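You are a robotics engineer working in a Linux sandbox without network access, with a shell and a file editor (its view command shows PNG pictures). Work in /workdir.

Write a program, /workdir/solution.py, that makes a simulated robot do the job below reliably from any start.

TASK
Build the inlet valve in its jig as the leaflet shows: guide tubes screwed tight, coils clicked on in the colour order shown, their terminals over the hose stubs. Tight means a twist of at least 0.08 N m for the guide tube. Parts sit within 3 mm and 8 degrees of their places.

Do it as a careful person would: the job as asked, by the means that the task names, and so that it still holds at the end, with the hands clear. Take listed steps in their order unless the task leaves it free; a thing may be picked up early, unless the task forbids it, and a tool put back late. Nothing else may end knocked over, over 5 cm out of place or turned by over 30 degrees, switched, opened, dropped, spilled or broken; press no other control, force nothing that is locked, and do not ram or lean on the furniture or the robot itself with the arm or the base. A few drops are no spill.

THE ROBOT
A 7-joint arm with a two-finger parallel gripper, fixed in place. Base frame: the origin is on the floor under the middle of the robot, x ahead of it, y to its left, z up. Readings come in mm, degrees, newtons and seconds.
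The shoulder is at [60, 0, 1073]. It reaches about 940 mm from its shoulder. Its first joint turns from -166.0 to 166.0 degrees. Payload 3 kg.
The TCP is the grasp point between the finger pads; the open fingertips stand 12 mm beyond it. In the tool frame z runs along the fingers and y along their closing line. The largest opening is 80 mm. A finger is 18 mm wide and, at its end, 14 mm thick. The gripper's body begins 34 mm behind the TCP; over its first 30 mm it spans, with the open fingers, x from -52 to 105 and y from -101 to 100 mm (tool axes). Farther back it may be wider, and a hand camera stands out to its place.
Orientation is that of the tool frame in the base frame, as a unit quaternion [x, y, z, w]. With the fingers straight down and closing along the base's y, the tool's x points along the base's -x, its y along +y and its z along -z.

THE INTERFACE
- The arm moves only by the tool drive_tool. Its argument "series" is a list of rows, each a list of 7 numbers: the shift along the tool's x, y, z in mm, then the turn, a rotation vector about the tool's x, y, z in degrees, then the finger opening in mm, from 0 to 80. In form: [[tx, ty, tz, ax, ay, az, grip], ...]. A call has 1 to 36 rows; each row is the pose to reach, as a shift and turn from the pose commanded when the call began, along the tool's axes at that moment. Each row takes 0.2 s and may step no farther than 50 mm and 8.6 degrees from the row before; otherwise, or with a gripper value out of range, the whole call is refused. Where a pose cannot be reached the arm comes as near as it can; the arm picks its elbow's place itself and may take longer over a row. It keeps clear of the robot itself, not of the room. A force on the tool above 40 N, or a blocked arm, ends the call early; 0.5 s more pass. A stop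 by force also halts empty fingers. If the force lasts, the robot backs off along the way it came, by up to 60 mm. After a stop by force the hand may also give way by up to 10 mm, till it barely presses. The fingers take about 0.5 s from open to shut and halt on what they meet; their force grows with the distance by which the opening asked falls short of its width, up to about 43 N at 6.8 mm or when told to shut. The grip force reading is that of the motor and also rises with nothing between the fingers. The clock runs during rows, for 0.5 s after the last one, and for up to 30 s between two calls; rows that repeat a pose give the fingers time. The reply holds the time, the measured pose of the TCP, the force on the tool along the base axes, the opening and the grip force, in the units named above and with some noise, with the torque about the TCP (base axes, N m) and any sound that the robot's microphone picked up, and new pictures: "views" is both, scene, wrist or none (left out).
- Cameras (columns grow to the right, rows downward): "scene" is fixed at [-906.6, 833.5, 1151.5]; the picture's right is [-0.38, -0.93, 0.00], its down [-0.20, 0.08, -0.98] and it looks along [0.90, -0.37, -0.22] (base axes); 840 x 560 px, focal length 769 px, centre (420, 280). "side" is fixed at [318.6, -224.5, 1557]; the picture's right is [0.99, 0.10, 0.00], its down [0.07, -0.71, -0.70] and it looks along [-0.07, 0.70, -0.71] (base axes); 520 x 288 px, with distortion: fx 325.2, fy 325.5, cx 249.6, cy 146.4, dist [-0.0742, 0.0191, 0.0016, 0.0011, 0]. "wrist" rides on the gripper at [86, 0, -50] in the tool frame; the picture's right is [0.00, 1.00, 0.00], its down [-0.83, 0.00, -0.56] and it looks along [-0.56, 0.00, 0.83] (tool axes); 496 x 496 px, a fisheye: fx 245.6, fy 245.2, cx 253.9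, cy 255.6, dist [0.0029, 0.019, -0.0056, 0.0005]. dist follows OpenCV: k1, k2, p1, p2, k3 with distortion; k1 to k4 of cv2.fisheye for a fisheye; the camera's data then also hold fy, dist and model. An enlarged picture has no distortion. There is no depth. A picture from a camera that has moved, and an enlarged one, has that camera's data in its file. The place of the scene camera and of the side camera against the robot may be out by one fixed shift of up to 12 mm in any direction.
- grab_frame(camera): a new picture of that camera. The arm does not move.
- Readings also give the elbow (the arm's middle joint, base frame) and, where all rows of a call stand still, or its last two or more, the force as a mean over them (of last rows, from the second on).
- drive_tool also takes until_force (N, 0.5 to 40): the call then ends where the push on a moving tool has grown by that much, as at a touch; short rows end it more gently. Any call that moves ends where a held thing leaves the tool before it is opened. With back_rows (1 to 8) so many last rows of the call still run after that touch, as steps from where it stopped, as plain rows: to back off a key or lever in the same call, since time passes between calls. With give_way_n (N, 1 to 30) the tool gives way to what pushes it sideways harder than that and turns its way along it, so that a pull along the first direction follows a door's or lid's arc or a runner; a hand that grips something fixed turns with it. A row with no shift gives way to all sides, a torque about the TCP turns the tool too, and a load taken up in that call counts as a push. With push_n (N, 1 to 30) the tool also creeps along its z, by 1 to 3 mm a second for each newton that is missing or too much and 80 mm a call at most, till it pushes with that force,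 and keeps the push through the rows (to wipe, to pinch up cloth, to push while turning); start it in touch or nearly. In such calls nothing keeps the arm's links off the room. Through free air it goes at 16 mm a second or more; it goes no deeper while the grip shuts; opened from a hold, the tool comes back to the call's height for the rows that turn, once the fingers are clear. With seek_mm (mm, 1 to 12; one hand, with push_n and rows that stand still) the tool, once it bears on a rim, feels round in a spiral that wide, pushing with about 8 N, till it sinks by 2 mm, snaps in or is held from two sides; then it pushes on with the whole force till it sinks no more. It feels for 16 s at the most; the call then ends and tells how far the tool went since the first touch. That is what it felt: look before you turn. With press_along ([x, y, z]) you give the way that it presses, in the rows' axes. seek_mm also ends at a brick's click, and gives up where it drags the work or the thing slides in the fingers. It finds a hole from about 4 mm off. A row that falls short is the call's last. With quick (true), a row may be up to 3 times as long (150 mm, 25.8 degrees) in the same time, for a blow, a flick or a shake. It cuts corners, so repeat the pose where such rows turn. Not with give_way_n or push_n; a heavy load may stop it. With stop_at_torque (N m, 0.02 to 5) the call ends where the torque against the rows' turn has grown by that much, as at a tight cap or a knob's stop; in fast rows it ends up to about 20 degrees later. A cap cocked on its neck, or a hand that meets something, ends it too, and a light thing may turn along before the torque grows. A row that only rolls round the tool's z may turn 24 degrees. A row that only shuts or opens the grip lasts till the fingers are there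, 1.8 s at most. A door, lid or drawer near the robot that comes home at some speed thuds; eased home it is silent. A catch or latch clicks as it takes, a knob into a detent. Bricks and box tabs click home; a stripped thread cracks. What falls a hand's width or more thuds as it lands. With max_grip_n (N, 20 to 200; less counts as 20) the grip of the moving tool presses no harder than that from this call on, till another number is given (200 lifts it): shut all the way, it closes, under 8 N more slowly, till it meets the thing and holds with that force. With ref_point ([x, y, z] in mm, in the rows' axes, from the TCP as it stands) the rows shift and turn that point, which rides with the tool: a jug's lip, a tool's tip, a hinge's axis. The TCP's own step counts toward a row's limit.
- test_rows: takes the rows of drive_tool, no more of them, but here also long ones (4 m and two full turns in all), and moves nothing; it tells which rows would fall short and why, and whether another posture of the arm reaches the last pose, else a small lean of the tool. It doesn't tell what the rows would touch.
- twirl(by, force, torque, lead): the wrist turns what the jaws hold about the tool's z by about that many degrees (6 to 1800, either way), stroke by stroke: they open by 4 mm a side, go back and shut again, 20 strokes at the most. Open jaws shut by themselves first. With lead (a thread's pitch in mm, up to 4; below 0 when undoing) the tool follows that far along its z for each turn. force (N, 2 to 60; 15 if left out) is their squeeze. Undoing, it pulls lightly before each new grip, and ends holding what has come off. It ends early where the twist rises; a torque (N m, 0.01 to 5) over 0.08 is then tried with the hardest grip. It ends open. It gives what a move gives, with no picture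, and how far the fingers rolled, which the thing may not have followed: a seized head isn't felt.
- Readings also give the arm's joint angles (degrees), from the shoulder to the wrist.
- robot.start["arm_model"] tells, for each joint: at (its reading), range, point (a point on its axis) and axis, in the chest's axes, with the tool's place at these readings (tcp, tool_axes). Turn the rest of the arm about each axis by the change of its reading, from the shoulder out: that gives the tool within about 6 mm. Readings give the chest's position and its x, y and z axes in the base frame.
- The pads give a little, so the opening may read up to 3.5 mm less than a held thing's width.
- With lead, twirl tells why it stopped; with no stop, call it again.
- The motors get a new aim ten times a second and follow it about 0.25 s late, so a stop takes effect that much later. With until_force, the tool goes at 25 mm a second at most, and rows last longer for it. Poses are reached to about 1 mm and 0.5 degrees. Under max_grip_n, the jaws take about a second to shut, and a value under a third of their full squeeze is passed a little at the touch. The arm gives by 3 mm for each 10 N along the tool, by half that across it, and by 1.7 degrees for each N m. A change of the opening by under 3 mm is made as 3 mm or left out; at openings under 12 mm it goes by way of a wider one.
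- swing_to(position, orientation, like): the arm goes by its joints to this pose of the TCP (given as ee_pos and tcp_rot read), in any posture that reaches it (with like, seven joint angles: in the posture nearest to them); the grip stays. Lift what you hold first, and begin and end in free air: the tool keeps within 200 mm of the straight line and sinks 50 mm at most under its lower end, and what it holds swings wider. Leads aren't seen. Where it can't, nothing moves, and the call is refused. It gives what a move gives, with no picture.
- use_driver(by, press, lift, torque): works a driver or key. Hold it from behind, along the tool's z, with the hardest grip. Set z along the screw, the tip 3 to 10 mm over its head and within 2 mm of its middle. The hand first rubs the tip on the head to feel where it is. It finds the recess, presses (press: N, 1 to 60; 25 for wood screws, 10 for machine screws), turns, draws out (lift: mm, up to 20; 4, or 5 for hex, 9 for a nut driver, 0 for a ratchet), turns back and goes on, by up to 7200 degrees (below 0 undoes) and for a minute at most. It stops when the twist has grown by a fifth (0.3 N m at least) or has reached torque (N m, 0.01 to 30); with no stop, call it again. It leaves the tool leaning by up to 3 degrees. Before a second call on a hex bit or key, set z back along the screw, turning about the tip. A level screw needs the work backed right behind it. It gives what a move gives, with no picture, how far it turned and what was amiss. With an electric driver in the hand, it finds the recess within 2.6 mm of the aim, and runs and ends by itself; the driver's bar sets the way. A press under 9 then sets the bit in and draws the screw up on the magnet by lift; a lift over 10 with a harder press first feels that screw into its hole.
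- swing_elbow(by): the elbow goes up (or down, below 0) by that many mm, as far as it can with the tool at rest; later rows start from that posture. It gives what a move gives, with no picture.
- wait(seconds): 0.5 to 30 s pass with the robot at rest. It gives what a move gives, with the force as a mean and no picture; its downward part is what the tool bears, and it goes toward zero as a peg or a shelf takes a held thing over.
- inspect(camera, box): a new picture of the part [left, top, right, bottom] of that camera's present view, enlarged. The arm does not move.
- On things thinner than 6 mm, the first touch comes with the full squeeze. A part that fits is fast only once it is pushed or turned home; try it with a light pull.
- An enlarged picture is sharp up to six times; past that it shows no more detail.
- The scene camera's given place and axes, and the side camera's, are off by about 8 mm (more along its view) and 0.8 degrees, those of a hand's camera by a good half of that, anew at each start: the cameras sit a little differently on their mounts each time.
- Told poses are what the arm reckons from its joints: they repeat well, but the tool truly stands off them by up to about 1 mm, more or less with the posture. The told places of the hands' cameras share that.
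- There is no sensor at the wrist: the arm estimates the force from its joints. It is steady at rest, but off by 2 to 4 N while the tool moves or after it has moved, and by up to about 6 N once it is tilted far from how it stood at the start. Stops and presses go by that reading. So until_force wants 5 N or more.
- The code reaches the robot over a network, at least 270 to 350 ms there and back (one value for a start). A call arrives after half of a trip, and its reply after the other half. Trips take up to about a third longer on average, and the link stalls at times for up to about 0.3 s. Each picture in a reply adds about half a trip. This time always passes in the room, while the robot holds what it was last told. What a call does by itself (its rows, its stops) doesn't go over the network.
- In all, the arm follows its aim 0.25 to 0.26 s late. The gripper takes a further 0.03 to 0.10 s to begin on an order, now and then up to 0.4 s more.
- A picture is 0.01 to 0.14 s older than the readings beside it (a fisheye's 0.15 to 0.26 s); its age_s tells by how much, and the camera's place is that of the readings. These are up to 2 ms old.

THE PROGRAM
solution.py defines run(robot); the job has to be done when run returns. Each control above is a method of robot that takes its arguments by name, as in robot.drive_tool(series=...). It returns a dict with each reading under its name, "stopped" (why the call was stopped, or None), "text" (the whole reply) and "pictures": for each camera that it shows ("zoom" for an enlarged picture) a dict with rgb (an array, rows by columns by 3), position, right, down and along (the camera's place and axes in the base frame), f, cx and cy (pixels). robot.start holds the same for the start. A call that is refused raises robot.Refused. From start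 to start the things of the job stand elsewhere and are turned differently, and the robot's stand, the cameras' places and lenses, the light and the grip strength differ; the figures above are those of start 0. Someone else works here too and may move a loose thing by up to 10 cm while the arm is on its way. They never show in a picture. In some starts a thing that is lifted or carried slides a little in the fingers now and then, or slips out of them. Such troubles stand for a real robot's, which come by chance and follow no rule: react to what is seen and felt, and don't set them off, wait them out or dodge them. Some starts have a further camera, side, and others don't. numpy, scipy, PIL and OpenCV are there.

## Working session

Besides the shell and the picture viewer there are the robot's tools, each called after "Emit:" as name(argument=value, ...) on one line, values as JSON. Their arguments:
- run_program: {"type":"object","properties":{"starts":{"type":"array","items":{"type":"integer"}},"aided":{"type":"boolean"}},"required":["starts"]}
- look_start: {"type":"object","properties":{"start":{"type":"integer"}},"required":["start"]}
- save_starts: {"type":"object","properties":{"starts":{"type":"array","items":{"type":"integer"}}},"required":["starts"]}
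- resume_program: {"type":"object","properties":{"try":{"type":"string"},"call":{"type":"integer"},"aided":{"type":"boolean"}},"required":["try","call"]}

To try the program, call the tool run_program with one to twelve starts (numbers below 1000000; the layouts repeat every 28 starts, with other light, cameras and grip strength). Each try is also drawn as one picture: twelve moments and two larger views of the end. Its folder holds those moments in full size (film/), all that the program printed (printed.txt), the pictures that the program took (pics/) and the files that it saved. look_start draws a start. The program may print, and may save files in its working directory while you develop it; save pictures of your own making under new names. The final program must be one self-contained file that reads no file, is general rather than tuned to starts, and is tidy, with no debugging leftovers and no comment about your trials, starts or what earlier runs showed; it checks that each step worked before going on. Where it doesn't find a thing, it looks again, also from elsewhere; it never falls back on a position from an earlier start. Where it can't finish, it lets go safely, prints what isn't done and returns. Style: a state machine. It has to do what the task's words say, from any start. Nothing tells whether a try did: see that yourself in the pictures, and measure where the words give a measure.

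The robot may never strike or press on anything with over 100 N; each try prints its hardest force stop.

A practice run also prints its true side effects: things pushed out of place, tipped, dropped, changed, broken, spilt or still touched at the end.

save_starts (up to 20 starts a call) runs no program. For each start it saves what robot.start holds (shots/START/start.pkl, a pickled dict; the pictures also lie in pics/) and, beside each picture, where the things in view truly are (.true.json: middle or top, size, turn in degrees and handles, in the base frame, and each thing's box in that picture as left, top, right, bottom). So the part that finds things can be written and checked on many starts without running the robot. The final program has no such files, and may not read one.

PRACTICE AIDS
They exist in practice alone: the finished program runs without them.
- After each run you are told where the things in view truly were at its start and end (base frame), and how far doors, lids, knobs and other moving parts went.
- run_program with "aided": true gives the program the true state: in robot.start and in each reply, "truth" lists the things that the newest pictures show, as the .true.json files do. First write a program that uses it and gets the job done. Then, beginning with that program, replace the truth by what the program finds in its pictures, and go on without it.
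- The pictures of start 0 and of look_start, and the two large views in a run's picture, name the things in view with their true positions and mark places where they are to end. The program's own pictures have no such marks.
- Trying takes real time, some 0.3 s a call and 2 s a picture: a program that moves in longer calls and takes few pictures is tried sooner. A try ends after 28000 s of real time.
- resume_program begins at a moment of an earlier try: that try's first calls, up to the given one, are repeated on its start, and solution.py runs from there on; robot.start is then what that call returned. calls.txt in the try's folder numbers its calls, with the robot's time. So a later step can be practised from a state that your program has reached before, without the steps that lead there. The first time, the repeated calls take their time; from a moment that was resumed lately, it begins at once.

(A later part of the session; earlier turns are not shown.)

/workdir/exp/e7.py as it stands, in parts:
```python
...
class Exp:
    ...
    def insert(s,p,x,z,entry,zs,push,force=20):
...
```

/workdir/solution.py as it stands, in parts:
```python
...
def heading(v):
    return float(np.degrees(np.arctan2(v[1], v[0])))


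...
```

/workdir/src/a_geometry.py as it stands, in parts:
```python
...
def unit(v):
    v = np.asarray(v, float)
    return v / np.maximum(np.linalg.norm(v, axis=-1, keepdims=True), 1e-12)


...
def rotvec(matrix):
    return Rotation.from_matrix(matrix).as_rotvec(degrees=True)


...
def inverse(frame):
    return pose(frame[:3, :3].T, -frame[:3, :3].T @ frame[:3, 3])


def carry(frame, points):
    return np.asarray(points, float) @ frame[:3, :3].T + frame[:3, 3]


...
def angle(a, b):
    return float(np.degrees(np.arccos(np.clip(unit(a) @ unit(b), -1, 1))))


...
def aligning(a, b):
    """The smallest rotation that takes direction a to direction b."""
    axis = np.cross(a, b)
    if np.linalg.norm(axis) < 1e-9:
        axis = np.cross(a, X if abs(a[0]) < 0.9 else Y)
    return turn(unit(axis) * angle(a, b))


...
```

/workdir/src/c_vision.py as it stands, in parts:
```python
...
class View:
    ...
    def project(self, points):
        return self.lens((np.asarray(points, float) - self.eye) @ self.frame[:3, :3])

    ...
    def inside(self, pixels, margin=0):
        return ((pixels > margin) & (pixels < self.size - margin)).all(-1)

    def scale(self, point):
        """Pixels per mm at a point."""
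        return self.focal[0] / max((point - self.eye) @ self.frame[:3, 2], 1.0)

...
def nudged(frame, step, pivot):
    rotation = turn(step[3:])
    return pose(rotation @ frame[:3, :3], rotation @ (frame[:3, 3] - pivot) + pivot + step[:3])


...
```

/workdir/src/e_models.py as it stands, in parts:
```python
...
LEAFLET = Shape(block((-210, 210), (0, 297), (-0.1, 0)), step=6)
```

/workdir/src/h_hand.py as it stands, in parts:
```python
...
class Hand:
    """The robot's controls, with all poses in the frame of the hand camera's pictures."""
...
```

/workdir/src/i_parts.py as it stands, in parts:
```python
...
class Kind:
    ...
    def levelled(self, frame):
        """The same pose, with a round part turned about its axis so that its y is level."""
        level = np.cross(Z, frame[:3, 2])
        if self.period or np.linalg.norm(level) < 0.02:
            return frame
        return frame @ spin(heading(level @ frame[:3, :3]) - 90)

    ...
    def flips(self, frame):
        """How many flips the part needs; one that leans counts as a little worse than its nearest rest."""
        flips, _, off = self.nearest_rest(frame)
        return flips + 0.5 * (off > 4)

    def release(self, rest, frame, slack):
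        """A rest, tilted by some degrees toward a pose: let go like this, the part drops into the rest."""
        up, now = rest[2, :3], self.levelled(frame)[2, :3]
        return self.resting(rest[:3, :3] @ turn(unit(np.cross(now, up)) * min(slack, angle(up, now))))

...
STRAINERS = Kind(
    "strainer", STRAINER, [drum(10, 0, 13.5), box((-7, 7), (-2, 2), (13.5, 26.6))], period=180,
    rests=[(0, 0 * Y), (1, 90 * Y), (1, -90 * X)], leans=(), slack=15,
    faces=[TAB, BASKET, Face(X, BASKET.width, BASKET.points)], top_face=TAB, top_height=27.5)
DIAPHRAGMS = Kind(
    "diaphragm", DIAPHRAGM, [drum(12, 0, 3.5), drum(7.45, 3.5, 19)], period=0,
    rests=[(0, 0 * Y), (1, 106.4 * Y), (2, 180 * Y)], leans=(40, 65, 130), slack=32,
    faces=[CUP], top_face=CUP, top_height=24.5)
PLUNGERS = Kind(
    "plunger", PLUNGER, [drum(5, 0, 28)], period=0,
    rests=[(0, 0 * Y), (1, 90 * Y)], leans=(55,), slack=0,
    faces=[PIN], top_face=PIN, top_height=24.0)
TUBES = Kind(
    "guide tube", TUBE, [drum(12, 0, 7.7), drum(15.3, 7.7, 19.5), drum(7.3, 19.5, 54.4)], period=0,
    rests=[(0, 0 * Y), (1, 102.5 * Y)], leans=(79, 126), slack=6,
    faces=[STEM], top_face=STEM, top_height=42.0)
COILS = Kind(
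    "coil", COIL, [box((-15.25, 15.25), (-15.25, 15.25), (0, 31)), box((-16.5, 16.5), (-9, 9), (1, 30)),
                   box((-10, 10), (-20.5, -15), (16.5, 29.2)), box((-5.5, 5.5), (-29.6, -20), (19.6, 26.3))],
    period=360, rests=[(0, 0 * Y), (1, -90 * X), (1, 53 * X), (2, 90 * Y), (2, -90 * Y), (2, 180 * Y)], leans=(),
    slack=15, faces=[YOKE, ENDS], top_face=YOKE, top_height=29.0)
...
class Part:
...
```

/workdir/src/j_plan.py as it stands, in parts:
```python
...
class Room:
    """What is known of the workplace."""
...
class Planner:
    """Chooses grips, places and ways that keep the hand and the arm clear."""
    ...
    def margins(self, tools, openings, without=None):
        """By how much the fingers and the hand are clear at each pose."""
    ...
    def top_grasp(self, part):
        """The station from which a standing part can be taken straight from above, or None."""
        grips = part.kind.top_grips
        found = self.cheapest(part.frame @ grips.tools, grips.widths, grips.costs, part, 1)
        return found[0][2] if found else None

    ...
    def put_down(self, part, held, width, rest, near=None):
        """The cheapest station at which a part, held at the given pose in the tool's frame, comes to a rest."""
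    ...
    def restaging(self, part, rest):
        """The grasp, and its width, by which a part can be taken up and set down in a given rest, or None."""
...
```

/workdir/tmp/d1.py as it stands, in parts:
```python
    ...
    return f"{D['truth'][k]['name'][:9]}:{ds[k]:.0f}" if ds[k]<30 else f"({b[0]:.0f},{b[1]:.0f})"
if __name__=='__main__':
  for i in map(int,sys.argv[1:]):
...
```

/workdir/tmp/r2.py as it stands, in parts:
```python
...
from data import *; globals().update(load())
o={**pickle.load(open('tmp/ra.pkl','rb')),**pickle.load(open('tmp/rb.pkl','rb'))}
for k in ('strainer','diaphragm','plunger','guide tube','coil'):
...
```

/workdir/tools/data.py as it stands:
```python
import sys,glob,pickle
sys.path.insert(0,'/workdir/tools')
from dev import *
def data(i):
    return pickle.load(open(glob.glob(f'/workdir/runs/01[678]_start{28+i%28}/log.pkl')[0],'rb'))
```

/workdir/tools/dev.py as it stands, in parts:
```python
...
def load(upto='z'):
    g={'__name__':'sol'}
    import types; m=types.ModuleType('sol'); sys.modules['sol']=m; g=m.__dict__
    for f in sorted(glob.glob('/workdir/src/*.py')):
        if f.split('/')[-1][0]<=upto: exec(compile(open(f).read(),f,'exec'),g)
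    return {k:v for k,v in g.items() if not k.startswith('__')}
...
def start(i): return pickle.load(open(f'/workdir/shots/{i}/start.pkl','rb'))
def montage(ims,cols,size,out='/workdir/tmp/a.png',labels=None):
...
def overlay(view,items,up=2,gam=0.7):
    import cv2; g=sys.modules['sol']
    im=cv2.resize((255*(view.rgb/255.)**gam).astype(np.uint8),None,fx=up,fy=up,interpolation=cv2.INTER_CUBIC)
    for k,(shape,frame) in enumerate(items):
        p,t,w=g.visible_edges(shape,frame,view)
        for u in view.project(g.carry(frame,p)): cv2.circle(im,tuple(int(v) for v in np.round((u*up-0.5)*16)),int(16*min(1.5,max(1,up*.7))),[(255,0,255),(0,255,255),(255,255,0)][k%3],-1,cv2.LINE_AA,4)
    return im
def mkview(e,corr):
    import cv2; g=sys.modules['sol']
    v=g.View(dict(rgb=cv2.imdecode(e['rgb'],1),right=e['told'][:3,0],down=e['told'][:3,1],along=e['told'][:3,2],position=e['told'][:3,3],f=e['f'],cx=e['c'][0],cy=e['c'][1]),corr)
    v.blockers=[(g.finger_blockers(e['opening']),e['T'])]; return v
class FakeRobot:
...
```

```bash
cd /workdir && cat exp/common.py exp/e7.py exp/e9.py; cat tmp/t1.py; cat tmp/r1.py
```

```text
import pickle,time
np.set_printoptions(precision=2,suppress=True,linewidth=170)
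LOG=[]
def rec(h,v,tag,**k):
    LOG.append(dict(tag=tag,T=h.tool,rgb=cv2.imencode('.png',v.rgb)[1],told=v.told,f=v.focal[0],c=v.centre,opening=h.opening,**k)); return v
def go(h,T):
    qs,c=h.kinematics.solutions([T]); c=c[0]+np.abs(qs[0]-h.posture).max(1)/200
    ok=np.isfinite(c.min()) and h.swing(T,qs[0][c.argmin()])
    if not ok: print('NO WAY',T[:3,3])
    return ok
def setup(h):
    robot=h.robot; K=h.kinematics
    look=lambda P,r,tag: rec(h,h.look(P,r),tag)
    pics=[View(p) for p in robot.start['pictures'].values()]
    B,sc=search_board(pics,K.shoulder); out=heading(B[:3,1])
    go(h,h.aimed(B[:3,3],400,out,12)); v=look(B[:3,3],520,'board')
    B=settle_board(B,v); out=heading(B[:3,1])
    v=look(carry(B,BODY.middle),125,'cal'); B,s=locate_body(B,[v],12)
    views=[v]; fr=[B]
    for yaw,pitch,d in ((0,55,270),(0,34,220),(0,2,230),(75,30,230),(160,28,230)):
        if go(h,h.aimed(carry(B,BODY.middle),d,out+yaw,pitch)):
            v=look(carry(B,BODY.middle),115,'cal'); f,s=locate_body(B,[v],20 if yaw else 12); views.append(v); fr.append(f)
    A=np.concatenate([np.c_[np.eye(3),-v.told[:3,:3]] for v in views]); x=np.linalg.lstsq(A,np.concatenate([f[:3,3] for f in fr]),rcond=None)[0]
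    h.correction=shift(*x[3:]); B=pose(fr[2][:3,:3],x[:3])
    for v in views: v.frame=v.told@h.correction
    B,h.correction=calibrate(BODY,B,views,h.correction,(3,2,1.2,.8,.5))
    print('cal',x[3:],h.correction[:3,3],rotvec(h.correction[:3,:3]),'B',B[:3,3]-h.bias,heading(B[:3,0]),'bias',h.bias,np.array([support(BODY,B,[v]) for v in views]))
    return B
def show(h,tag):
    r=h.reply; print(f"{tag}: t={r['t']:.1f} pos={h.tool[:3,3]} F={h.force} T={r.get('torque')} open={h.opening} gf={r.get('grip_force')} stop={h.stopped} snd={r.get('sound')}")

KINDS={'strainer':STRAINERS,'diaphragm':DIAPHRAGMS,'plunger':PLUNGERS,'tube':TUBES,'coil':COILS}
class Exp:
    def __init__(s,robot,state=None):
        s.robot=robot; s.h=h=Hand(robot)
    def init(s):
        h=s.h; th=s.robot.start['truth']
        if isinstance(th,dict): th=[t for v in th.values() for t in (v['things'] if isinstance(v,dict) else v)]
        B=setup(h); s.room=Room(B); s.P=Planner(h,s.room); out=heading(B[:3,1])
        go(h,h.aimed(carry(B,[0,260,130]),430,out,52)); v=h.look(carry(B,[0,250,110]),420)
        L=search_leaflet(B,[v]); s.room.leaflet=fit(LEAFLET,L,[v],(14,10,6,4,2))
        for t in {(t['name'],tuple(t['centre'])):t for t in th}.values():
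            for n,k in KINDS.items():
                if n in t['name']:
                    F=shift(*t['centre'])@spin(t['yaw'])@shift(*-k.shape.middle); p=Part(k,F,t['name'].split()[0]); p.tilt=t['tilt']; s.room.parts.append(p)
    def some(s,k): return sorted([p for p in s.room.parts if p.kind is k and not p.fitted],key=lambda p:np.linalg.norm(p.middle-s.room.board[:3,3]))
    def look(s,point,r,tag,without=None):
        v=rec(s.h,s.h.look(point,r),tag); v.blockers+=[(BODY,s.room.body)]; return v
    def locate(s,p):
        h=s.h; tools,qs,costs,dirs=s.P.viewpoints(p.middle,p); views=[]
        for n in range(2):
            k=np.argmin(costs+np.abs(qs-h.posture).max(1)/150); s.P.travel(tools[k],qs[k]); views.append(s.look(p.middle,p.kind.shape.radius+25,'loc'))
            costs=costs+np.clip(40-np.degrees(np.arccos(np.clip(dirs@dirs[k],-1,1))),0,None)/4
        t=time.time(); p.frame,sc=recognise(p.kind,views,s.room,p.middle,8)
        print('located',p.kind.name,carry(inverse(s.room.board),p.middle),'tilt',round(angle(p.frame[:3,2],Z),1),'z0',round(p.frame[2,3]-s.room.board[2,3],2),'sup',round(sc,2),round(time.time()-t,1),'s')
    def grasp(s,p,st,w,force=20):
        h=s.h; h.set_grip(st.opening); s.P.travel(backed(st.tool,APPROACH),st.posture)
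        v=s.look(p.middle,p.kind.shape.radius+12,'pre'); F=fit(p.kind.shape,p.frame,[v],(1.5,.8,.5),SLIDING); print('pre',F[:3,3]-p.frame[:3,3],round(support(p.kind.shape,F,[v]),2))
        h.glide(backed(st.tool,5),5,until_force=10); h.glide(st.tool,2,until_force=6); show(h,'at grasp')
        h.set_grip(0,max_grip_n=force); show(h,'closed'); v=s.look(p.middle,p.kind.shape.radius+8,'held')
        held=inverse(h.tool)@p.frame; print('held',held[:3,3]); held[1,3]-=carry(held,[0,0,15.5])[1]
        h.glide(raised(h.aim,LIFT)); s.inhand(p,held); return held
    def inhand(s,p,held):
        h=s.h; v=s.look(carry(h.tool@held,p.kind.shape.middle),p.kind.shape.radius+8,'hand'); F=fit(p.kind.shape,h.tool@held,[v],(1.5,.8,.5)); G=inverse(h.tool)@F
        print('inhand',carry(G,p.kind.shape.middle)-carry(held,p.kind.shape.middle),rotvec(G[:3,:3]@held[:3,:3].T),round(support(p.kind.shape,F,[v]),2),h.opening)
    def restage(s,p):
        h=s.h; k=p.kind
        for fl,rest in k.rests:
            for slack in (0,k.slack):
                R=k.release(rest,p.frame,slack); plan=s.P.restaging(p,R)
                if plan: break
            if plan: break
        st,w=plan; print('restage to',fl,slack,'lean',angle(st.tool[:3,2],-Z),st.posture); p.frame=k.levelled(p.frame)
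        held=s.grasp(p,st,w)
        while True:
            c,tg=s.P.put_down(p,held,w,R); print('put lean',angle(tg.tool[:3,2],-Z),tg.posture)
            try: s.P.travel(raised(tg.tool,LIFT),tg.posture,p,held); break
            except NoWay: print('no way')
        s.inhand(p,held)
        h.glide(raised(tg.tool,4),5,until_force=10); show(h,'near'); h.glide(raised(tg.tool,-.7),1,until_force=5); show(h,f'down {h.tool[2,3]-tg.tool[2,3]:.1f}')
        p.frame=h.tool@held; h.set_grip(tg.opening); s.look(p.middle,40,'let'); h.glide(backed(h.aim,APPROACH),8,until_force=10); show(h,'back')
    def stand(s,p):
        for _ in range(5):
            s.locate(p)
            if p.kind.flips(p.frame)==0:
                st=s.P.top_grasp(p)
                if st: return st
            s.restage(p)
    def insert(s,p,x,z,entry,zs,push,force=20):
        h=s.h; st=s.stand(p); w=p.kind.top_face.width; held=s.grasp(p,st,w,force)
        yaws=range(0,360,p.kind.period or 15)
        tools=np.array([s.room.body@shift(x,0,z)@spin(y)@inverse(held) for y in yaws]); qs,c=s.P.reach(tools); m=s.P.margins(tools,w+3,p); k=np.argmin(c+tightness(m+1)); T=tools[k]; print('margin',m[k])
        s.P.travel(raised(T,entry+20),qs[k],p,held); s.inhand(p,held)
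        h.glide(raised(T,entry+3),5,rest=2); show(h,'above')
        for dz in zs:
            h.glide(raised(T,dz),2,rest=2,until_force=push); show(h,f'z={dz} is {h.tool[2,3]-T[2,3]:.2f}')
            if h.stopped or h.force[2]>push: break
        s.look(h.tool[:3,3]-20*Z,40,'in'); p.frame=h.tool@held; p.fitted=True
        return T
    def leave(s,p):
        h=s.h; h.set_grip(p.kind.top_face.width+(3 if p.kind is COILS else 8)); show(h,'open'); h.aim=h.tool; h.glide(raised(h.aim,60)); s.look(p.middle,45,'done')
    def save(s): pickle.dump(dict(log=LOG,B=s.room.board,correction=s.h.correction,bias=s.h.bias),open('log.pkl','wb'))
def show(h,tag):
    r=h.reply; ex={k:v for k,v in r.items() if k not in ('t','ee_pos','tcp_rot','ft_force','mean force','torque','opening','grip_force','joint angles','elbow','chest position','chest axes','text','pictures','stopped','truth') and not k.startswith('joints allow')}
    print(f"{tag}: t={r['t']:.1f} F={h.force} T={r.get('torque')} open={h.opening} gf={r.get('grip_force')} stop={h.stopped} {ex}")
def run(robot):
    s=Exp(robot); s.init(); h=s.h
    try:
        p=s.some(STRAINERS)[0]; s.insert(p,INLET_X,33.8,14,(1,-2),33); s.leave(p)
        p=s.some(DIAPHRAGMS)[0]; s.insert(p,-25,23,12,(1,-2),33); s.leave(p)
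        p=s.some(PLUNGERS)[0]; s.insert(p,-25,34,10,(1,-1,-3),10); s.leave(p)
        p=s.some(TUBES)[0]; s.insert(p,-25,26.3,38,(20,10,8,6,5,4,3,2,1,0,-1,-2),8)
        z0=h.tool[2,3]
        for _ in range(3):
            h.read(robot.twirl(by=360,force=15,torque=0.1,lead=1.5)); print(h.reply['text']); print('dz',h.tool[2,3]-z0)
        s.leave(p)
        p=s.some(COILS)[0]; s.insert(p,-25,46,36,(20,10,6,4,3,2,1,0,-1,-2,-3,-4,-5,-6,-7,-8),33,60); s.leave(p)
    finally: s.save()

KINDS={'strainer':STRAINERS,'diaphragm':DIAPHRAGMS,'plunger':PLUNGERS,'tube':TUBES,'coil':COILS}
TAG=['x']; _look=Hand.look
def look(self,point,radius):
    v=_look(self,point,radius); rec(self,v,TAG[0],point=np.array(point)); return v
Hand.look=look
def run(robot):
    h=Hand(robot); th=robot.start['truth']
    if isinstance(th,dict): th=[t for v in th.values() for t in (v['things'] if isinstance(v,dict) else v)]
    th=list({(t['name'],tuple(t['centre'])):t for t in th}.values())
    B,sc=search_board([View(p) for p in robot.start['pictures'].values()],h.kinematics.shoulder)
    room=Room(B); P=Planner(h,room); E=Eyes(h,room,P)
    try:
        TAG[0]='body'; a=E.find_body(0,12)
        TAG[0]='leaf'; v=E.find_leaflet(0)
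        TAG[0]='cal'; c=E.calibrate()
        v.frame=v.told@h.correction; room.leaflet=fit(LEAFLET,search_leaflet(room.board,[v]),[v],(14,10,6,4,2))
        print('ok',a,c,room.board[:3,3]-h.bias,heading(room.board[:3,0]),h.correction[:3,3],rotvec(h.correction[:3,:3]),'leaf',(inverse(room.board)@room.leaflet)[:3,3])
        TAG[0]='panel'
        if E.go_to_sight(carry(room.leaflet,PANEL),330,0,50): h.look(carry(room.leaflet,PANEL),70)
        for i,x in enumerate((-344,-172,0,172,344)):
            for y in (-92,102)[::1-2*(i%2)]:
                TAG[0]=f'tile {x} {y}'; vs=E.views(carry(room.board,[x,y,0]),150,340,2)
                if len(vs)<2: print('few',x,y)
        for i,t in sorted(enumerate(th),key=lambda e:carry(inverse(room.board),e[1]['centre'])[0],reverse=True):
            for n,k in KINDS.items():
                if n in t['name']:
                    TAG[0]=f'part {i}'; E.views(np.array(t['centre'],float),k.shape.radius+25,190,2)
        print('shunned',np.array(P.shunned))
    finally:
        pickle.dump(dict(log=LOG,B=room.board,L=room.leaflet,correction=h.correction,bias=h.bias,truth=th),open('log.pkl','wb'))
import sys; sys.path.insert(0,'tools')
from dev import *; t=time.time(); globals().update(load()); print(time.time()-t,len(HAND_POINTS),len(HAND_CORNERS),len(finger_points(10)))
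for k in (STRAINERS,DIAPHRAGMS,PLUNGERS,TUBES,COILS):
    t=time.time(); print(k.name,len(k.grips),time.time()-t)
h=Hand(FakeRobot(0)); B=true_board(0); room=Room(B); room.leaflet=leaflet_pose(B,-16,187,9); P=Planner(h,room)
for kind,r,x,y,yaw,to in ((TUBES,1,200,-50,0,0),(TUBES,1,200,-50,90,0),(TUBES,1,200,-50,180,0),(TUBES,1,200,-50,270,0),(PLUNGERS,1,200,-50,30,0),(DIAPHRAGMS,1,200,-50,30,0),(COILS,1,200,-50,30,0),(COILS,2,200,-50,30,1),(COILS,4,200,-50,30,1),(DIAPHRAGMS,2,200,-50,30,1),(STRAINERS,1,200,-50,30,0),(STRAINERS,2,200,-50,30,0)):
    p=Part(kind,B@shift(x,y)@spin(yaw)@kind.rests[r][1]); room.parts=[p]; t=time.time()
    res=P.restaging(p,kind.rests[to][1])
    if res is None: print(kind.name,r,yaw,'NONE',time.time()-t); continue
    st,w=res; G=inverse(p.frame)@st.tool; c,tg=P.put_down(p,inverse(G),w,kind.rests[to][1],st.posture)
    print(kind.name,r,yaw,'pick lean',round(angle(st.tool[:3,2],-Z)),'cam up',st.tool[2,0]>0,'G',G[:3,3],'put lean',round(angle(tg.tool[:3,2],-Z)),carry(inverse(B),tg.tool[:3,3]),st.posture.round(),tg.posture.round(),round(c,1),round(time.time()-t,1))
import sys; sys.path.insert(0,'tools')
from data import *; globals().update(load())
KINDS={'strainer':STRAINERS,'diaphragm':DIAPHRAGMS,'plunger':PLUNGERS,'tube':TUBES,'coil':COILS}
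out={}
for i in map(int,sys.argv[2:]):
    D=data(i); room=Room(D['B']); room.leaflet=D['L']; rng=np.random.default_rng(i)
    for j,t in enumerate(D['truth']):
        ks=[k for n,k in KINDS.items() if n in t['name']]
        if not ks: continue
        k=ks[0]
        views=[mkview(e,D['correction']) for e in D['log'] if e['tag']==f'part {j}']
        for v in views: v.blockers+=[(BODY,room.body),(SLAB,room.board)]
        c=np.array(t['centre'])+D['bias']; t0=time.time()
        F,s=Recogniser(Part(k,shift(*(c+np.r_[rng.uniform(-4,4,2),0]-k.shape.middle))),views,room).locate(8)
        m=carry(F,k.shape.middle); low=min(f.distance(carry(F,k.shape.corners)).min() for f in room.solids()[:2])
        out[i,j]=dict(F=F,s=s,kind=k.name,err=m-c,tilt=angle(F[:3,2],Z),true=t,low=low,dt=time.time()-t0,each=[support(k.shape,F,[v]) for v in views])
pickle.dump(out,open(sys.argv[1],'wb'))
```

View /workdir/start0/pics/000_scene.png

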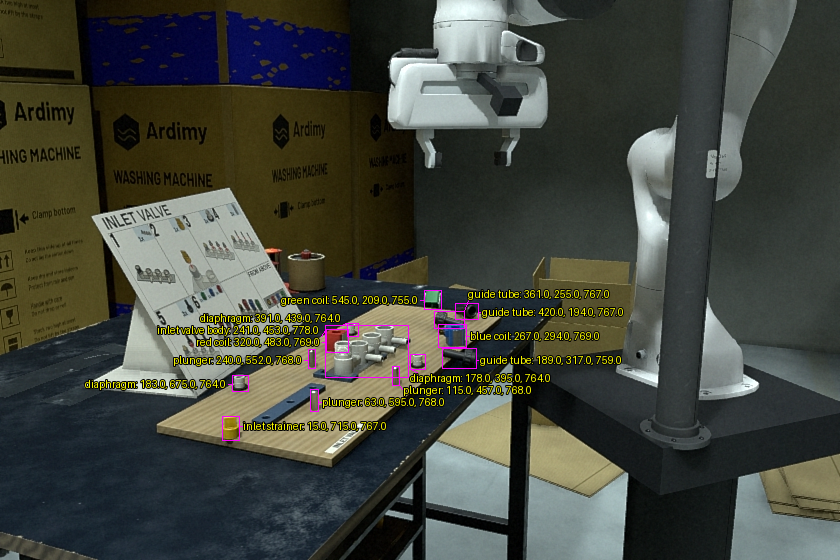

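```bash
cd /workdir && cat > tmp/p1.py <<'EOF'
import sys; sys.path.insert(0,'tools')
from data import *; globals().update(load())
R={**pickle.load(open('tmp/ra.pkl','rb')),**pickle.load(open('tmp/rb.pkl','rb'))}
KN={k.name:k for k in (STRAINERS,DIAPHRAGMS,PLUNGERS,TUBES,COILS)}
def scene(i):
    D=data(i); h=Hand(FakeRobot(i)); h.correction=D['correction']; room=Room(D['B']); room.leaflet=D['L']
    for (l,j),r in R.items():
        if l==i and (l,j)!=(20,9):
            p=Part(KN[r['kind']],r['F']); p.j=j; room.parts.append(p)
    return h,room,Planner(h,room)
def chain(P,p):
    out=[]; k=p.kind; F0=p.frame
    for _ in range(4):
        fl=k.flips(p.frame)
        if fl==0:
            st=P.top_grasp(p)
            if st: out.append(f'TOP(m={P.margins(st.tool[None],st.opening,p)[0]:.1f})'); return out
        plan=None
        for f,rest in k.rests:
            if f>=fl and not (fl==0 and f==0): continue
            for slack in {0,k.slack}:
                Rr=k.release(rest,p.frame,slack); plan=P.restaging(p,Rr)
                if plan: break
            if plan: break
        if not plan: out.append(f'FAIL(flips {fl})'); return out
        st,w=plan; p.frame=k.levelled(p.frame); held=inverse(st.tool)@p.frame
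        c,tg=P.put_down(p,held,w,Rr,st.posture)
        out.append(f'{fl}->{f} s{slack} lean{angle(st.tool[:3,2],-Z):.0f}/{angle(tg.tool[:3,2],-Z):.0f} m{P.margins(st.tool[None],st.opening,p)[0]:.1f}')
        F=tg.tool@held
        up=F[:3,:3]@rest[2,:3]; F=nudged(F,np.r_[0,0,0,rotvec(aligning(up,Z))],F[:3,3]); F[2,3]=P.room.board[2,3]+rest[2,3]; p.frame=F
    return out
if __name__=='__main__':
  for i in map(int,sys.argv[1:]):
    h,room,P=scene(i)
    for k in KN.values():
        for p in [p for p in room.parts if p.kind is k]:
            t=time.time(); m=carry(inverse(room.board),p.middle); tilt=angle(p.frame[:3,2],Z)
            c=chain(P,p); print(i,p.j,k.name,m.round(),round(tilt),c,round(time.time()-t,1),flush=True)
            if 'TOP' in c[-1]: room.parts.remove(p)
EOF
export OMP_NUM_THREADS=1 OPENBLAS_NUM_THREADS=1
(python3 tmp/p1.py $(seq 0 13) > tmp/p1a.txt 2>&1 &  python3 tmp/p1.py $(seq 14 27) > tmp/p1b.txt 2>&1; wait); cat tmp/p1a.txt tmp/p1b.txt | grep -c TOP; cat tmp/p1a.txt tmp/p1b.txt | grep -v TOP
```

```text
349
3 7 guide tube [ 95. 118.  13.] 102 ['FAIL(flips 1.0)'] 0.6
8 11 guide tube [ -1. 103.  12.] 102 ['FAIL(flips 1.0)'] 0.3
12 5 plunger [-298.  145.   -9.] 90 ['FAIL(flips 1.0)'] 0.1
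13 7 guide tube [-135.   99.   14.] 102 ['FAIL(flips 1.0)'] 0.4
13 11 guide tube [-13. 117.  13.] 102 ['FAIL(flips 1.0)'] 0.3
14 9 guide tube [368. -55.  -0.] 102 ['FAIL(flips 1.0)'] 0.2
16 9 guide tube [-76.  87.  12.] 102 ['FAIL(flips 1.0)'] 0.2
17 3 plunger [-366.  -21.   -9.] 90 ['FAIL(flips 1.0)'] 0.7
17 9 guide tube [ 44. 162.  -2.] 102 ['FAIL(flips 1.0)'] 0.2
18 3 plunger [-30. 144.  -8.] 90 ['FAIL(flips 1.0)'] 0.1
21 11 guide tube [102. 178.   1.] 102 ['FAIL(flips 1.0)'] 0.1
23 7 guide tube [  9. 108.  12.] 102 ['FAIL(flips 1.0)'] 0.4
26 7 guide tube [80. 91. 13.] 102 ['FAIL(flips 1.0)'] 0.6
27 3 plunger [-231.  150.   -9.] 90 ['FAIL(flips 1.0)'] 0.1
```

```bash
cd /workdir && cat > tmp/p2.py <<'EOF'
import sys; sys.path.insert(0,'tmp')
from p1 import *
import sol
cases=[(3,7),(8,11),(12,5),(13,7),(13,11),(14,9),(16,9),(17,3),(17,9),(18,3),(21,11),(23,7),(26,7),(27,3)]
for i,j in cases:
    h,room,P=scene(i); p=[p for p in room.parts if p.j==j][0]; k=p.kind
    order=list(KN.values()); room.parts=[q for q in room.parts if order.index(q.kind)>=order.index(k)]
    Fb=inverse(room.board)@p.frame; Lb=inverse(room.board)@room.leaflet
    plan=P.restaging(p,k.rests[1][1])
    print(i,j,k.name,carry(Fb,k.shape.middle).round(),'axis',Fb[:3,2],'leaf',Lb[:3,3].round(),round(heading(Lb[:3,0])),'dist',np.linalg.norm((p.middle-h.kinematics.shoulder)[:2]).round(),end=' ')
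    if plan:
        st,w=plan; print('lean',round(angle(st.tool[:3,2],-Z)),'m',P.margins(st.tool[None],st.opening,p),st.opening,(inverse(p.frame)@st.tool)[:3,3])
    else: print('NONE')
EOF
python3 tmp/p2.py; awk '{print}' tmp/p1a.txt tmp/p1b.txt | grep -- '->' | awk '{print}' | cut -c1-150 | shuf -n 60 --random-source=solution.py | sort -k3,3
```

```text
3 7 guide tube [ 95. 118.  13.] axis [-0.66  0.72 -0.22] leaf [-102.  168.    0.] -3 dist 595.0 lean 6 m [4.01] 28.6 [-9.4 -0.  31.3]
8 11 guide tube [ -1. 103.  12.] axis [ 0.03  0.98 -0.22] leaf [-43. 169.  -1.] -4 dist 516.0 lean 0 m [7.52] 28.6 [-9.4  0.  31.3]
12 5 plunger [-298.  145.   -9.] axis [-0.02  1.    0.  ] leaf [ 34. 161.  -4.] 0 dist 730.0 lean 0 m [3.12] 24.0 [-11.3   0.   14.6]
13 7 guide tube [-135.   99.   14.] axis [ 0.35  0.91 -0.22] leaf [ 41. 191.  -4.] -2 dist 734.0 lean 0 m [9.15] 28.6 [-9.4  0.  31.3]
13 11 guide tube [-13. 117.  13.] axis [ 0.97  0.13 -0.22] leaf [ 41. 191.  -4.] -2 dist 705.0 lean 12 m [0.12] 28.6 [-9.   0.  31.3]
14 9 guide tube [368. -55.  -0.] axis [ 0.09 -0.97 -0.22] leaf [  6. 187.   2.] -5 dist 562.0 lean 15 m [1.44] 28.6 [-10.91   2.92  31.3 ]
16 9 guide tube [-76.  87.  12.] axis [ 0.86 -0.46 -0.22] leaf [  1. 164.   1.] -2 dist 594.0 lean 6 m [1.17] 28.6 [-9.   0.  31.3]
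17 3 plunger [-366.  -21.   -9.] axis [-1.   -0.04  0.  ] leaf [-68. 180.  -2.] -4 dist 845.0 lean 30 m [0.48] 24.0 [-11.3   0.   10. ]
17 9 guide tube [ 44. 162.  -2.] axis [ 0.89 -0.41 -0.22] leaf [-68. 180.  -2.] -4 dist 747.0 NONE
18 3 plunger [-30. 144.  -8.] axis [0.08 1.   0.  ] leaf [115. 157.  -2.] 0 dist 672.0 NONE
21 11 guide tube [102. 178.   1.] axis [ 0.93 -0.29 -0.22] leaf [ 39. 191.  -1.] 6 dist 720.0 NONE
23 7 guide tube [  9. 108.  12.] axis [-0.39  0.89 -0.22] leaf [-35. 197.  -1.] -13 dist 605.0 lean 6 m [6.4] 28.6 [-9.4  0.  31.3]
26 7 guide tube [80. 91. 13.] axis [-0.89  0.41 -0.22] leaf [-54. 191.  -2.] 0 dist 610.0 lean 0 m [4.95] 28.6 [-9.4  0.  31.3]
27 3 plunger [-231.  150.   -9.] axis [ 0.75  0.66 -0.  ] leaf [  3. 161.   1.] -3 dist 827.0 NONE
1 12 coil [332. 149.   7.] 27 ['0.5->0 s0 lean19/18 m8.2', 'TOP(m=15.8)'] 1.5
13 10 coil [393.   3.   2.] 90 ['2.0->1 s0 lean24/66 m5.2', '1.0->0 s0 lean30/60 m3.7', 'TOP(m=15.8)'] 2.9
21 12 coil [ 237. -167.    2.] 90 ['2.0->1 s0 lean48/42 m2.5', '1.0->0 s0 lean24/66 m8.7', 'TOP(m=15.8)'] 3.2
22 8 coil [ 175. -158.    2.] 90 ['2.0->1 s0 lean48/42 m2.7', '1.0->0 s0 lean54/36 m3.1', 'TOP(m=15.8)'] 4.3
24 8 coil [  24. -167.    9.] 90 ['1.0->0 s0 lean48/42 m4.6', 'TOP(m=11.2)'] 2.7
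5 12 coil [ 107. -177.    3.] 90 ['2.0->1 s0 lean60/30 m2.9', '1.0->0 s0 lean48/42 m3.2', 'TOP(m=15.8)'] 5.5
7 10 coil [ 292. -168.    2.] 90 ['2.0->1 s0 lean48/42 m2.7', '1.0->0 s0 lean30/60 m8.4', 'TOP(m=15.8)'] 3.5
8 12 coil [103. -99.  16.] 0 ['0.0->0 s0 lean30/30 m5.6', 'TOP(m=6.0)'] 3.0
8 8 coil [ 286. -113.   15.] 0 ['0.0->0 s0 lean30/30 m10.4', 'TOP(m=3.0)'] 3.0
11 2 diaphragm [-366.   43.   -3.] 0 ['0.0->0 s0 lean24/24 m0.9', 'TOP(m=9.2)'] 5.9
24 0 diaphragm [-226. -141.   -0.] 54 ['1.5->0 s0 lean12/42 m7.2', 'TOP(m=11.3)'] 2.7
24 4 diaphragm [-361.    6.    0.] 58 ['1.5->0 s0 lean13/54 m4.8', 'TOP(m=11.3)'] 2.2
26 2 diaphragm [-361.  121.   -0.] 59 ['1.5->0 s0 lean26/60 m1.6', 'TOP(m=11.3)'] 2.3
4 0 diaphragm [  22. -155.   -4.] 106 ['1.0->0 s32 lean16/58 m4.0', 'TOP(m=6.8)'] 1.9
8 0 diaphragm [-375.    3.   -4.] 106 ['1.0->0 s32 lean16/58 m4.3', 'TOP(m=11.3)'] 1.5
0 11 guide tube [226. -64.  12.] 103 ['1.0->0 s0 lean25/78 m1.4', 'TOP(m=18.0)'] 1.7
1 7 guide tube [359. -70.   6.] 77 ['1.5->0 s0 lean1/78 m6.0', 'TOP(m=13.5)'] 2.6
1 9 guide tube [312.  -6.  12.] 102 ['1.0->0 s0 lean24/78 m0.8', 'TOP(m=17.7)'] 2.2
10 11 guide tube [313. -22.  13.] 102 ['1.0->0 s0 lean30/72 m3.6', 'TOP(m=18.0)'] 1.8
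10 7 guide tube [ 171. -110.   14.] 102 ['1.0->0 s0 lean36/66 m4.1', 'TOP(m=18.0)'] 2.6
11 11 guide tube [205. 142.   7.] 127 ['1.5->1 s0 lean19/6 m5.7', '1.0->0 s0 lean25/78 m0.1', 'TOP(m=18.0)'] 4.3
11 7 guide tube [ 149. -148.    4.] 83 ['1.5->0 s0 lean27/60 m3.4', 'TOP(m=18.0)'] 2.2
11 9 guide tube [270. 117.  13.] 103 ['1.0->0 s0 lean25/78 m2.1', 'TOP(m=18.0)'] 1.8
12 11 guide tube [119.  98.  13.] 102 ['1.0->0 s0 lean24/78 m1.6', 'TOP(m=18.0)'] 1.3
12 7 guide tube [196.  14.  13.] 102 ['1.0->0 s0 lean24/78 m2.9', 'TOP(m=18.0)'] 1.4
12 9 guide tube [288. -25.  13.] 103 ['1.0->0 s0 lean25/78 m2.1', 'TOP(m=18.0)'] 1.4
14 7 guide tube [338. 186.  -0.] 102 ['1.0->0 s6 lean18/78 m0.3', 'TOP(m=18.0)'] 3.2
15 9 guide tube [331.  20.  13.] 102 ['1.0->0 s0 lean30/72 m2.8', 'TOP(m=13.5)'] 1.6
16 11 guide tube [103.  57.  13.] 102 ['1.0->0 s0 lean34/72 m0.7', 'TOP(m=13.2)'] 1.1
19 9 guide tube [260.  16.  11.] 103 ['1.0->0 s0 lean25/78 m1.0', 'TOP(m=14.9)'] 1.8
2 11 guide tube [ 145. -108.   13.] 102 ['1.0->0 s0 lean24/78 m2.7', 'TOP(m=17.6)'] 1.9
2 7 guide tube [245. -30.  13.] 103 ['1.0->0 s0 lean25/78 m0.2', 'TOP(m=18.0)'] 1.0
2 9 guide tube [389.  -4.  -1.] 103 ['1.0->0 s0 lean25/78 m1.6', 'TOP(m=18.0)'] 1.3
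21 7 guide tube [364. -20.   7.] 126 ['1.5->1 s0 lean30/6 m5.1', '1.0->0 s0 lean37/66 m3.4', 'TOP(m=18.0)'] 4.6
22 7 guide tube [-114. -118.   13.] 102 ['1.0->0 s0 lean24/78 m1.5', 'TOP(m=18.0)'] 1.4
22 9 guide tube [400.  -7.  -1.] 103 ['1.0->0 s0 lean25/78 m1.4', 'TOP(m=18.0)'] 1.9
23 9 guide tube [64. 69. 13.] 103 ['1.0->0 s6 lean24/78 m0.4', 'TOP(m=17.3)'] 1.5
24 11 guide tube [255. 120.  13.] 103 ['1.0->0 s0 lean49/54 m1.4', 'TOP(m=18.0)'] 1.7
24 7 guide tube [300.   6.  12.] 102 ['1.0->0 s0 lean60/42 m1.4', 'TOP(m=14.0)'] 2.0
24 9 guide tube [176. 128.  10.] 118 ['1.5->1 s0 lean16/0 m3.9', '1.0->0 s0 lean24/78 m1.4', 'TOP(m=18.0)'] 4.2
25 11 guide tube [365. -81.   4.] 81 ['1.5->0 s0 lean3/78 m2.3', 'TOP(m=18.0)'] 1.7
26 11 guide tube [377. 127.  -2.] 103 ['1.0->0 s0 lean29/78 m0.1', 'TOP(m=18.0)'] 0.8
27 11 guide tube [ 263. -173.   -1.] 100 ['1.0->0 s0 lean22/78 m2.8', 'TOP(m=18.0)'] 1.6
4 7 guide tube [47. 69. 13.] 102 ['1.0->0 s6 lean18/78 m1.6', 'TOP(m=16.5)'] 1.7
4 9 guide tube [147.  12.  13.] 103 ['1.0->0 s0 lean25/78 m2.3', 'TOP(m=16.0)'] 1.4
5 11 guide tube [95. 84. 13.] 102 ['1.0->0 s0 lean24/78 m0.5', 'TOP(m=18.0)'] 1.8
5 9 guide tube [430.  69.  -1.] 102 ['1.0->0 s0 lean24/78 m1.5', 'TOP(m=18.0)'] 2.2
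6 11 guide tube [217. -89.  12.] 102 ['1.0->0 s0 lean48/54 m0.5', 'TOP(m=13.5)'] 2.1
6 7 guide tube [ 63. -80.  12.] 102 ['1.0->0 s0 lean29/78 m0.0', 'TOP(m=18.0)'] 0.8
6 9 guide tube [91. 77. 13.] 103 ['1.0->0 s0 lean25/78 m1.5', 'TOP(m=18.0)'] 1.5
8 7 guide tube [293.  91.  13.] 102 ['1.0->0 s0 lean24/78 m3.0', 'TOP(m=18.0)'] 1.5
8 9 guide tube [218. -14.  14.] 102 ['1.0->0 s0 lean24/78 m4.0', 'TOP(m=18.0)'] 1.7
11 3 plunger [-311.   59.   15.] 0 ['0.0->0 s0 lean12/12 m10.1', 'TOP(m=10.8)'] 3.6
13 1 plunger [-185. -141.    1.] 0 ['0.0->0 s0 lean6/6 m2.1', 'TOP(m=10.8)'] 2.7
19 5 plunger [-265.  108.   13.] 0 ['0.0->0 s0 lean6/6 m9.0', 'TOP(m=10.8)'] 2.8
20 1 plunger [   3. -144.   -8.] 90 ['1.0->0 s0 lean24/66 m1.0', 'TOP(m=10.8)'] 1.7
3 3 plunger [-121. -144.   -9.] 90 ['1.0->0 s0 lean30/60 m0.7', 'TOP(m=10.8)'] 2.4
3 5 plunger [-357.  -12.   -1.] 0 ['0.0->0 s0 lean6/6 m2.9', 'TOP(m=10.8)'] 2.0
4 1 plunger [ -25. -144.   -9.] 90 ['1.0->0 s0 lean24/66 m0.9', 'TOP(m=10.8)'] 1.0
14 6 strainer [-316.  115.   14.] 0 ['0.0->0 s0 lean24/24 m7.8', 'TOP(m=9.3)'] 4.8
```

```bash
cd /workdir && cat > tmp/p3.py <<'EOF'
import sys; sys.path.insert(0,'tmp')
from p1 import *
ims=[];lab=[]
for i,j in [(17,9),(18,3),(21,11),(27,3)]:
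    D=data(i)
    for e in D['log']:
        if e['tag']==f'part {j}': ims.append((255*(cv2.imdecode(e['rgb'],1)/255.)**0.6).astype(np.uint8)); lab.append((i,j))
    c=np.array(D['truth'][j]['centre'])
    es=sorted([e for e in D['log'] if e['tag'].startswith('tile')],key=lambda e:np.linalg.norm(e['point']-c))[:1]
    for e in es: ims.append((255*(cv2.imdecode(e['rgb'],1)/255.)**0.6).astype(np.uint8)); lab.append((i,j))
montage(ims,6,300,labels=lab)
EOF
python3 tmp/p3.py
```

```text
(no output)
```

View /workdir/tmp/a.png

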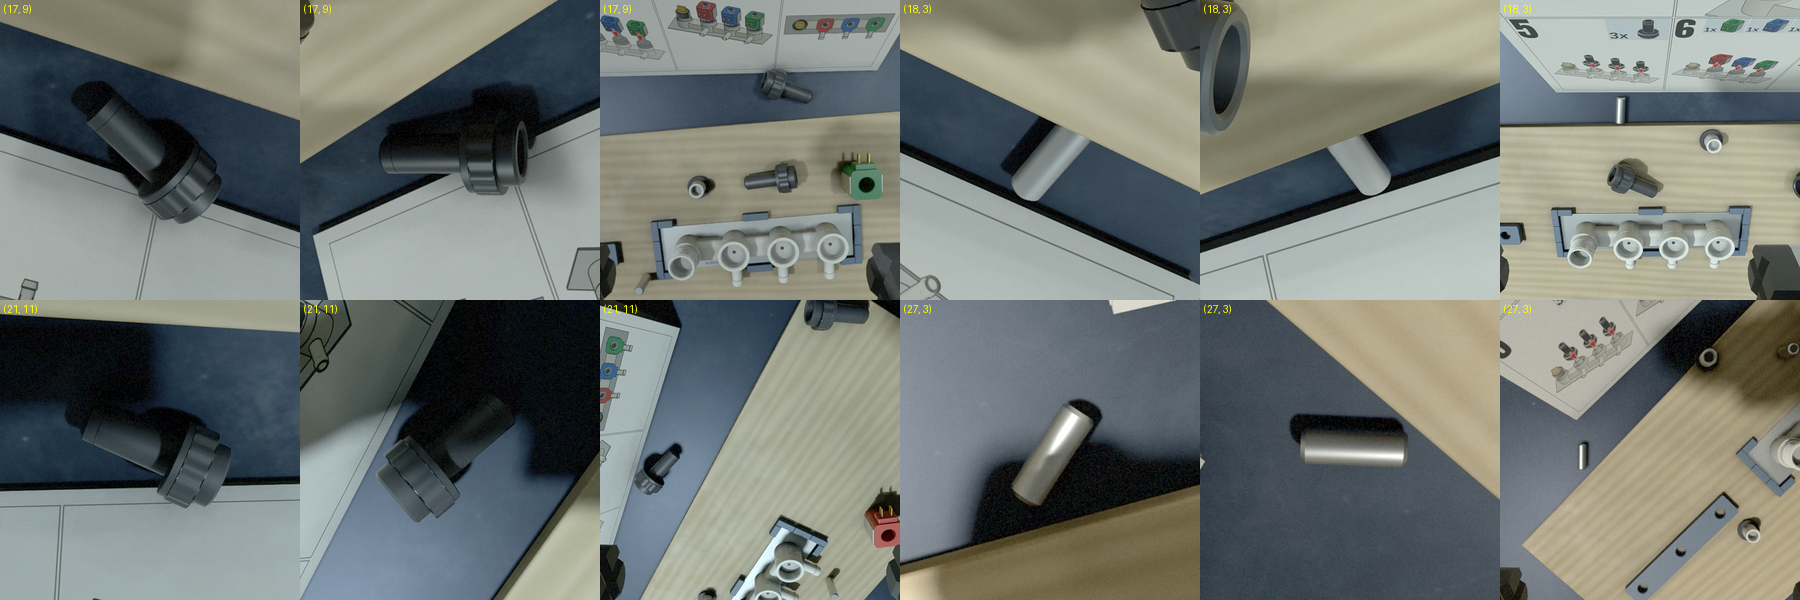

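```bash
cd /workdir && cat > tmp/p4.py <<'EOF'
import sys; sys.path.insert(0,'tmp')
from p1 import *
ims=[];lab=[]
for i in range(28):
    D=data(i); s=start(i); L=D['L']; Lb=inverse(D['B'])@L
    best=None
    for e in D['log']:
        v=mkview(e,D['correction'])
        for sx in (-1,1):
            P=carry(L,[sx*210,0,0]); d=unit(v.eye-P)@D['B'][:3,:3]
            if v.inside(v.project(P),50) and (P-v.eye)@v.frame[:3,2]>0:
                sc=d[0]*sx
                if best is None or sc>best[0]: best=(sc,v,P)
    print(i,Lb[:3,3].round(1),round(angle(Lb[:3,2],Z),1),round(best[0],2),[ (t['name'],t['centre'],t.get('size')) for t in D['truth'] if 'leaf' in t['name'] or 'stand' in t['name']])
    ims.append(best+(i,L))
ims.sort(key=lambda e:-e[0]); out=[]
for sc,v,P,i,L in ims[:10]:
    im=overlay(v,[(LEAFLET,L)],up=2,gam=0.6); u=(v.project(P)*2).astype(int); r=int(v.scale(P)*2*70)
    im=np.pad(im,((r,r),(r,r),(0,0))); out.append(im[u[1]:u[1]+2*r,u[0]:u[0]+2*r].copy()); lab.append((i,round(sc,2)))
montage(out,5,360,labels=lab)
EOF
python3 tmp/p4.py
```

```text
0 [-15.7 186.6   1.6] 57.8 0.82 []
1 [-133.1  160.    -2. ] 59.3 0.91 []
2 [-68.8 165.3  -0.5] 58.8 0.9 [('inlet valve leaflet', [768.0, 317.0, 873.0], [420.0, 193.0, 265.0])]
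3 [-102.2  168.3    0.1] 59.0 0.91 [('inlet valve leaflet', [771.0, 401.0, 873.0], [420.0, 193.0, 265.0])]
4 [-27.2 180.7   1.7] 58.0 0.87 []
5 [-58.8 181.7  -0.3] 58.6 0.87 []
6 [ 54.2 203.7  -0.4] 58.8 0.02 []
7 [-68.1 185.4  -2.2] 58.7 0.8 []
8 [-43.1 169.2  -0.8] 58.8 0.85 []
9 [-22.2 192.3   1.4] 57.7 0.69 []
10 [-75.6 187.7  -2.1] 58.9 0.71 []
11 [-71.3 188.6  -1.4] 59.0 0.9 []
12 [ 33.7 161.3  -3.6] 59.3 0.8 []
13 [ 41.2 191.5  -3.7] 59.4 0.63 []
14 [  6.  187.5   1.8] 57.1 0.84 []
15 [-95.1 184.   -0.5] 58.7 0.82 [('inlet valve leaflet', [788.0, 339.0, 873.0], [420.0, 193.0, 265.0])]
16 [  0.7 164.2   0.6] 58.0 0.84 []
17 [-68.  180.2  -1.5] 59.1 0.89 []
18 [114.9 157.4  -1.9] 59.4 0.74 []
19 [-107.   173.2   -2.6] 59.2 0.91 []
20 [-14.5 197.3   0.4] 58.4 0.81 []
21 [ 39.1 190.5  -1. ] 58.4 0.59 []
22 [ -6.3 172.1   2.5] 57.3 0.84 [('inlet valve leaflet', [777.0, 271.0, 873.0], [420.0, 193.0, 265.0])]
23 [-34.7 197.1  -0.6] 58.8 0.86 [('inlet valve leaflet', [750.0, 363.0, 873.0], [420.0, 193.0, 265.0])]
24 [ 34.8 201.1  -0.1] 58.1 0.8 [('inlet valve leaflet', [753.0, 287.0, 873.0], [420.0, 193.0, 265.0])]
25 [ 41.3 190.5  -1.4] 58.5 0.83 []
26 [-53.5 191.1  -2.2] 59.1 0.73 []
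27 [  2.9 161.4   0.6] 58.1 0.87 []
```

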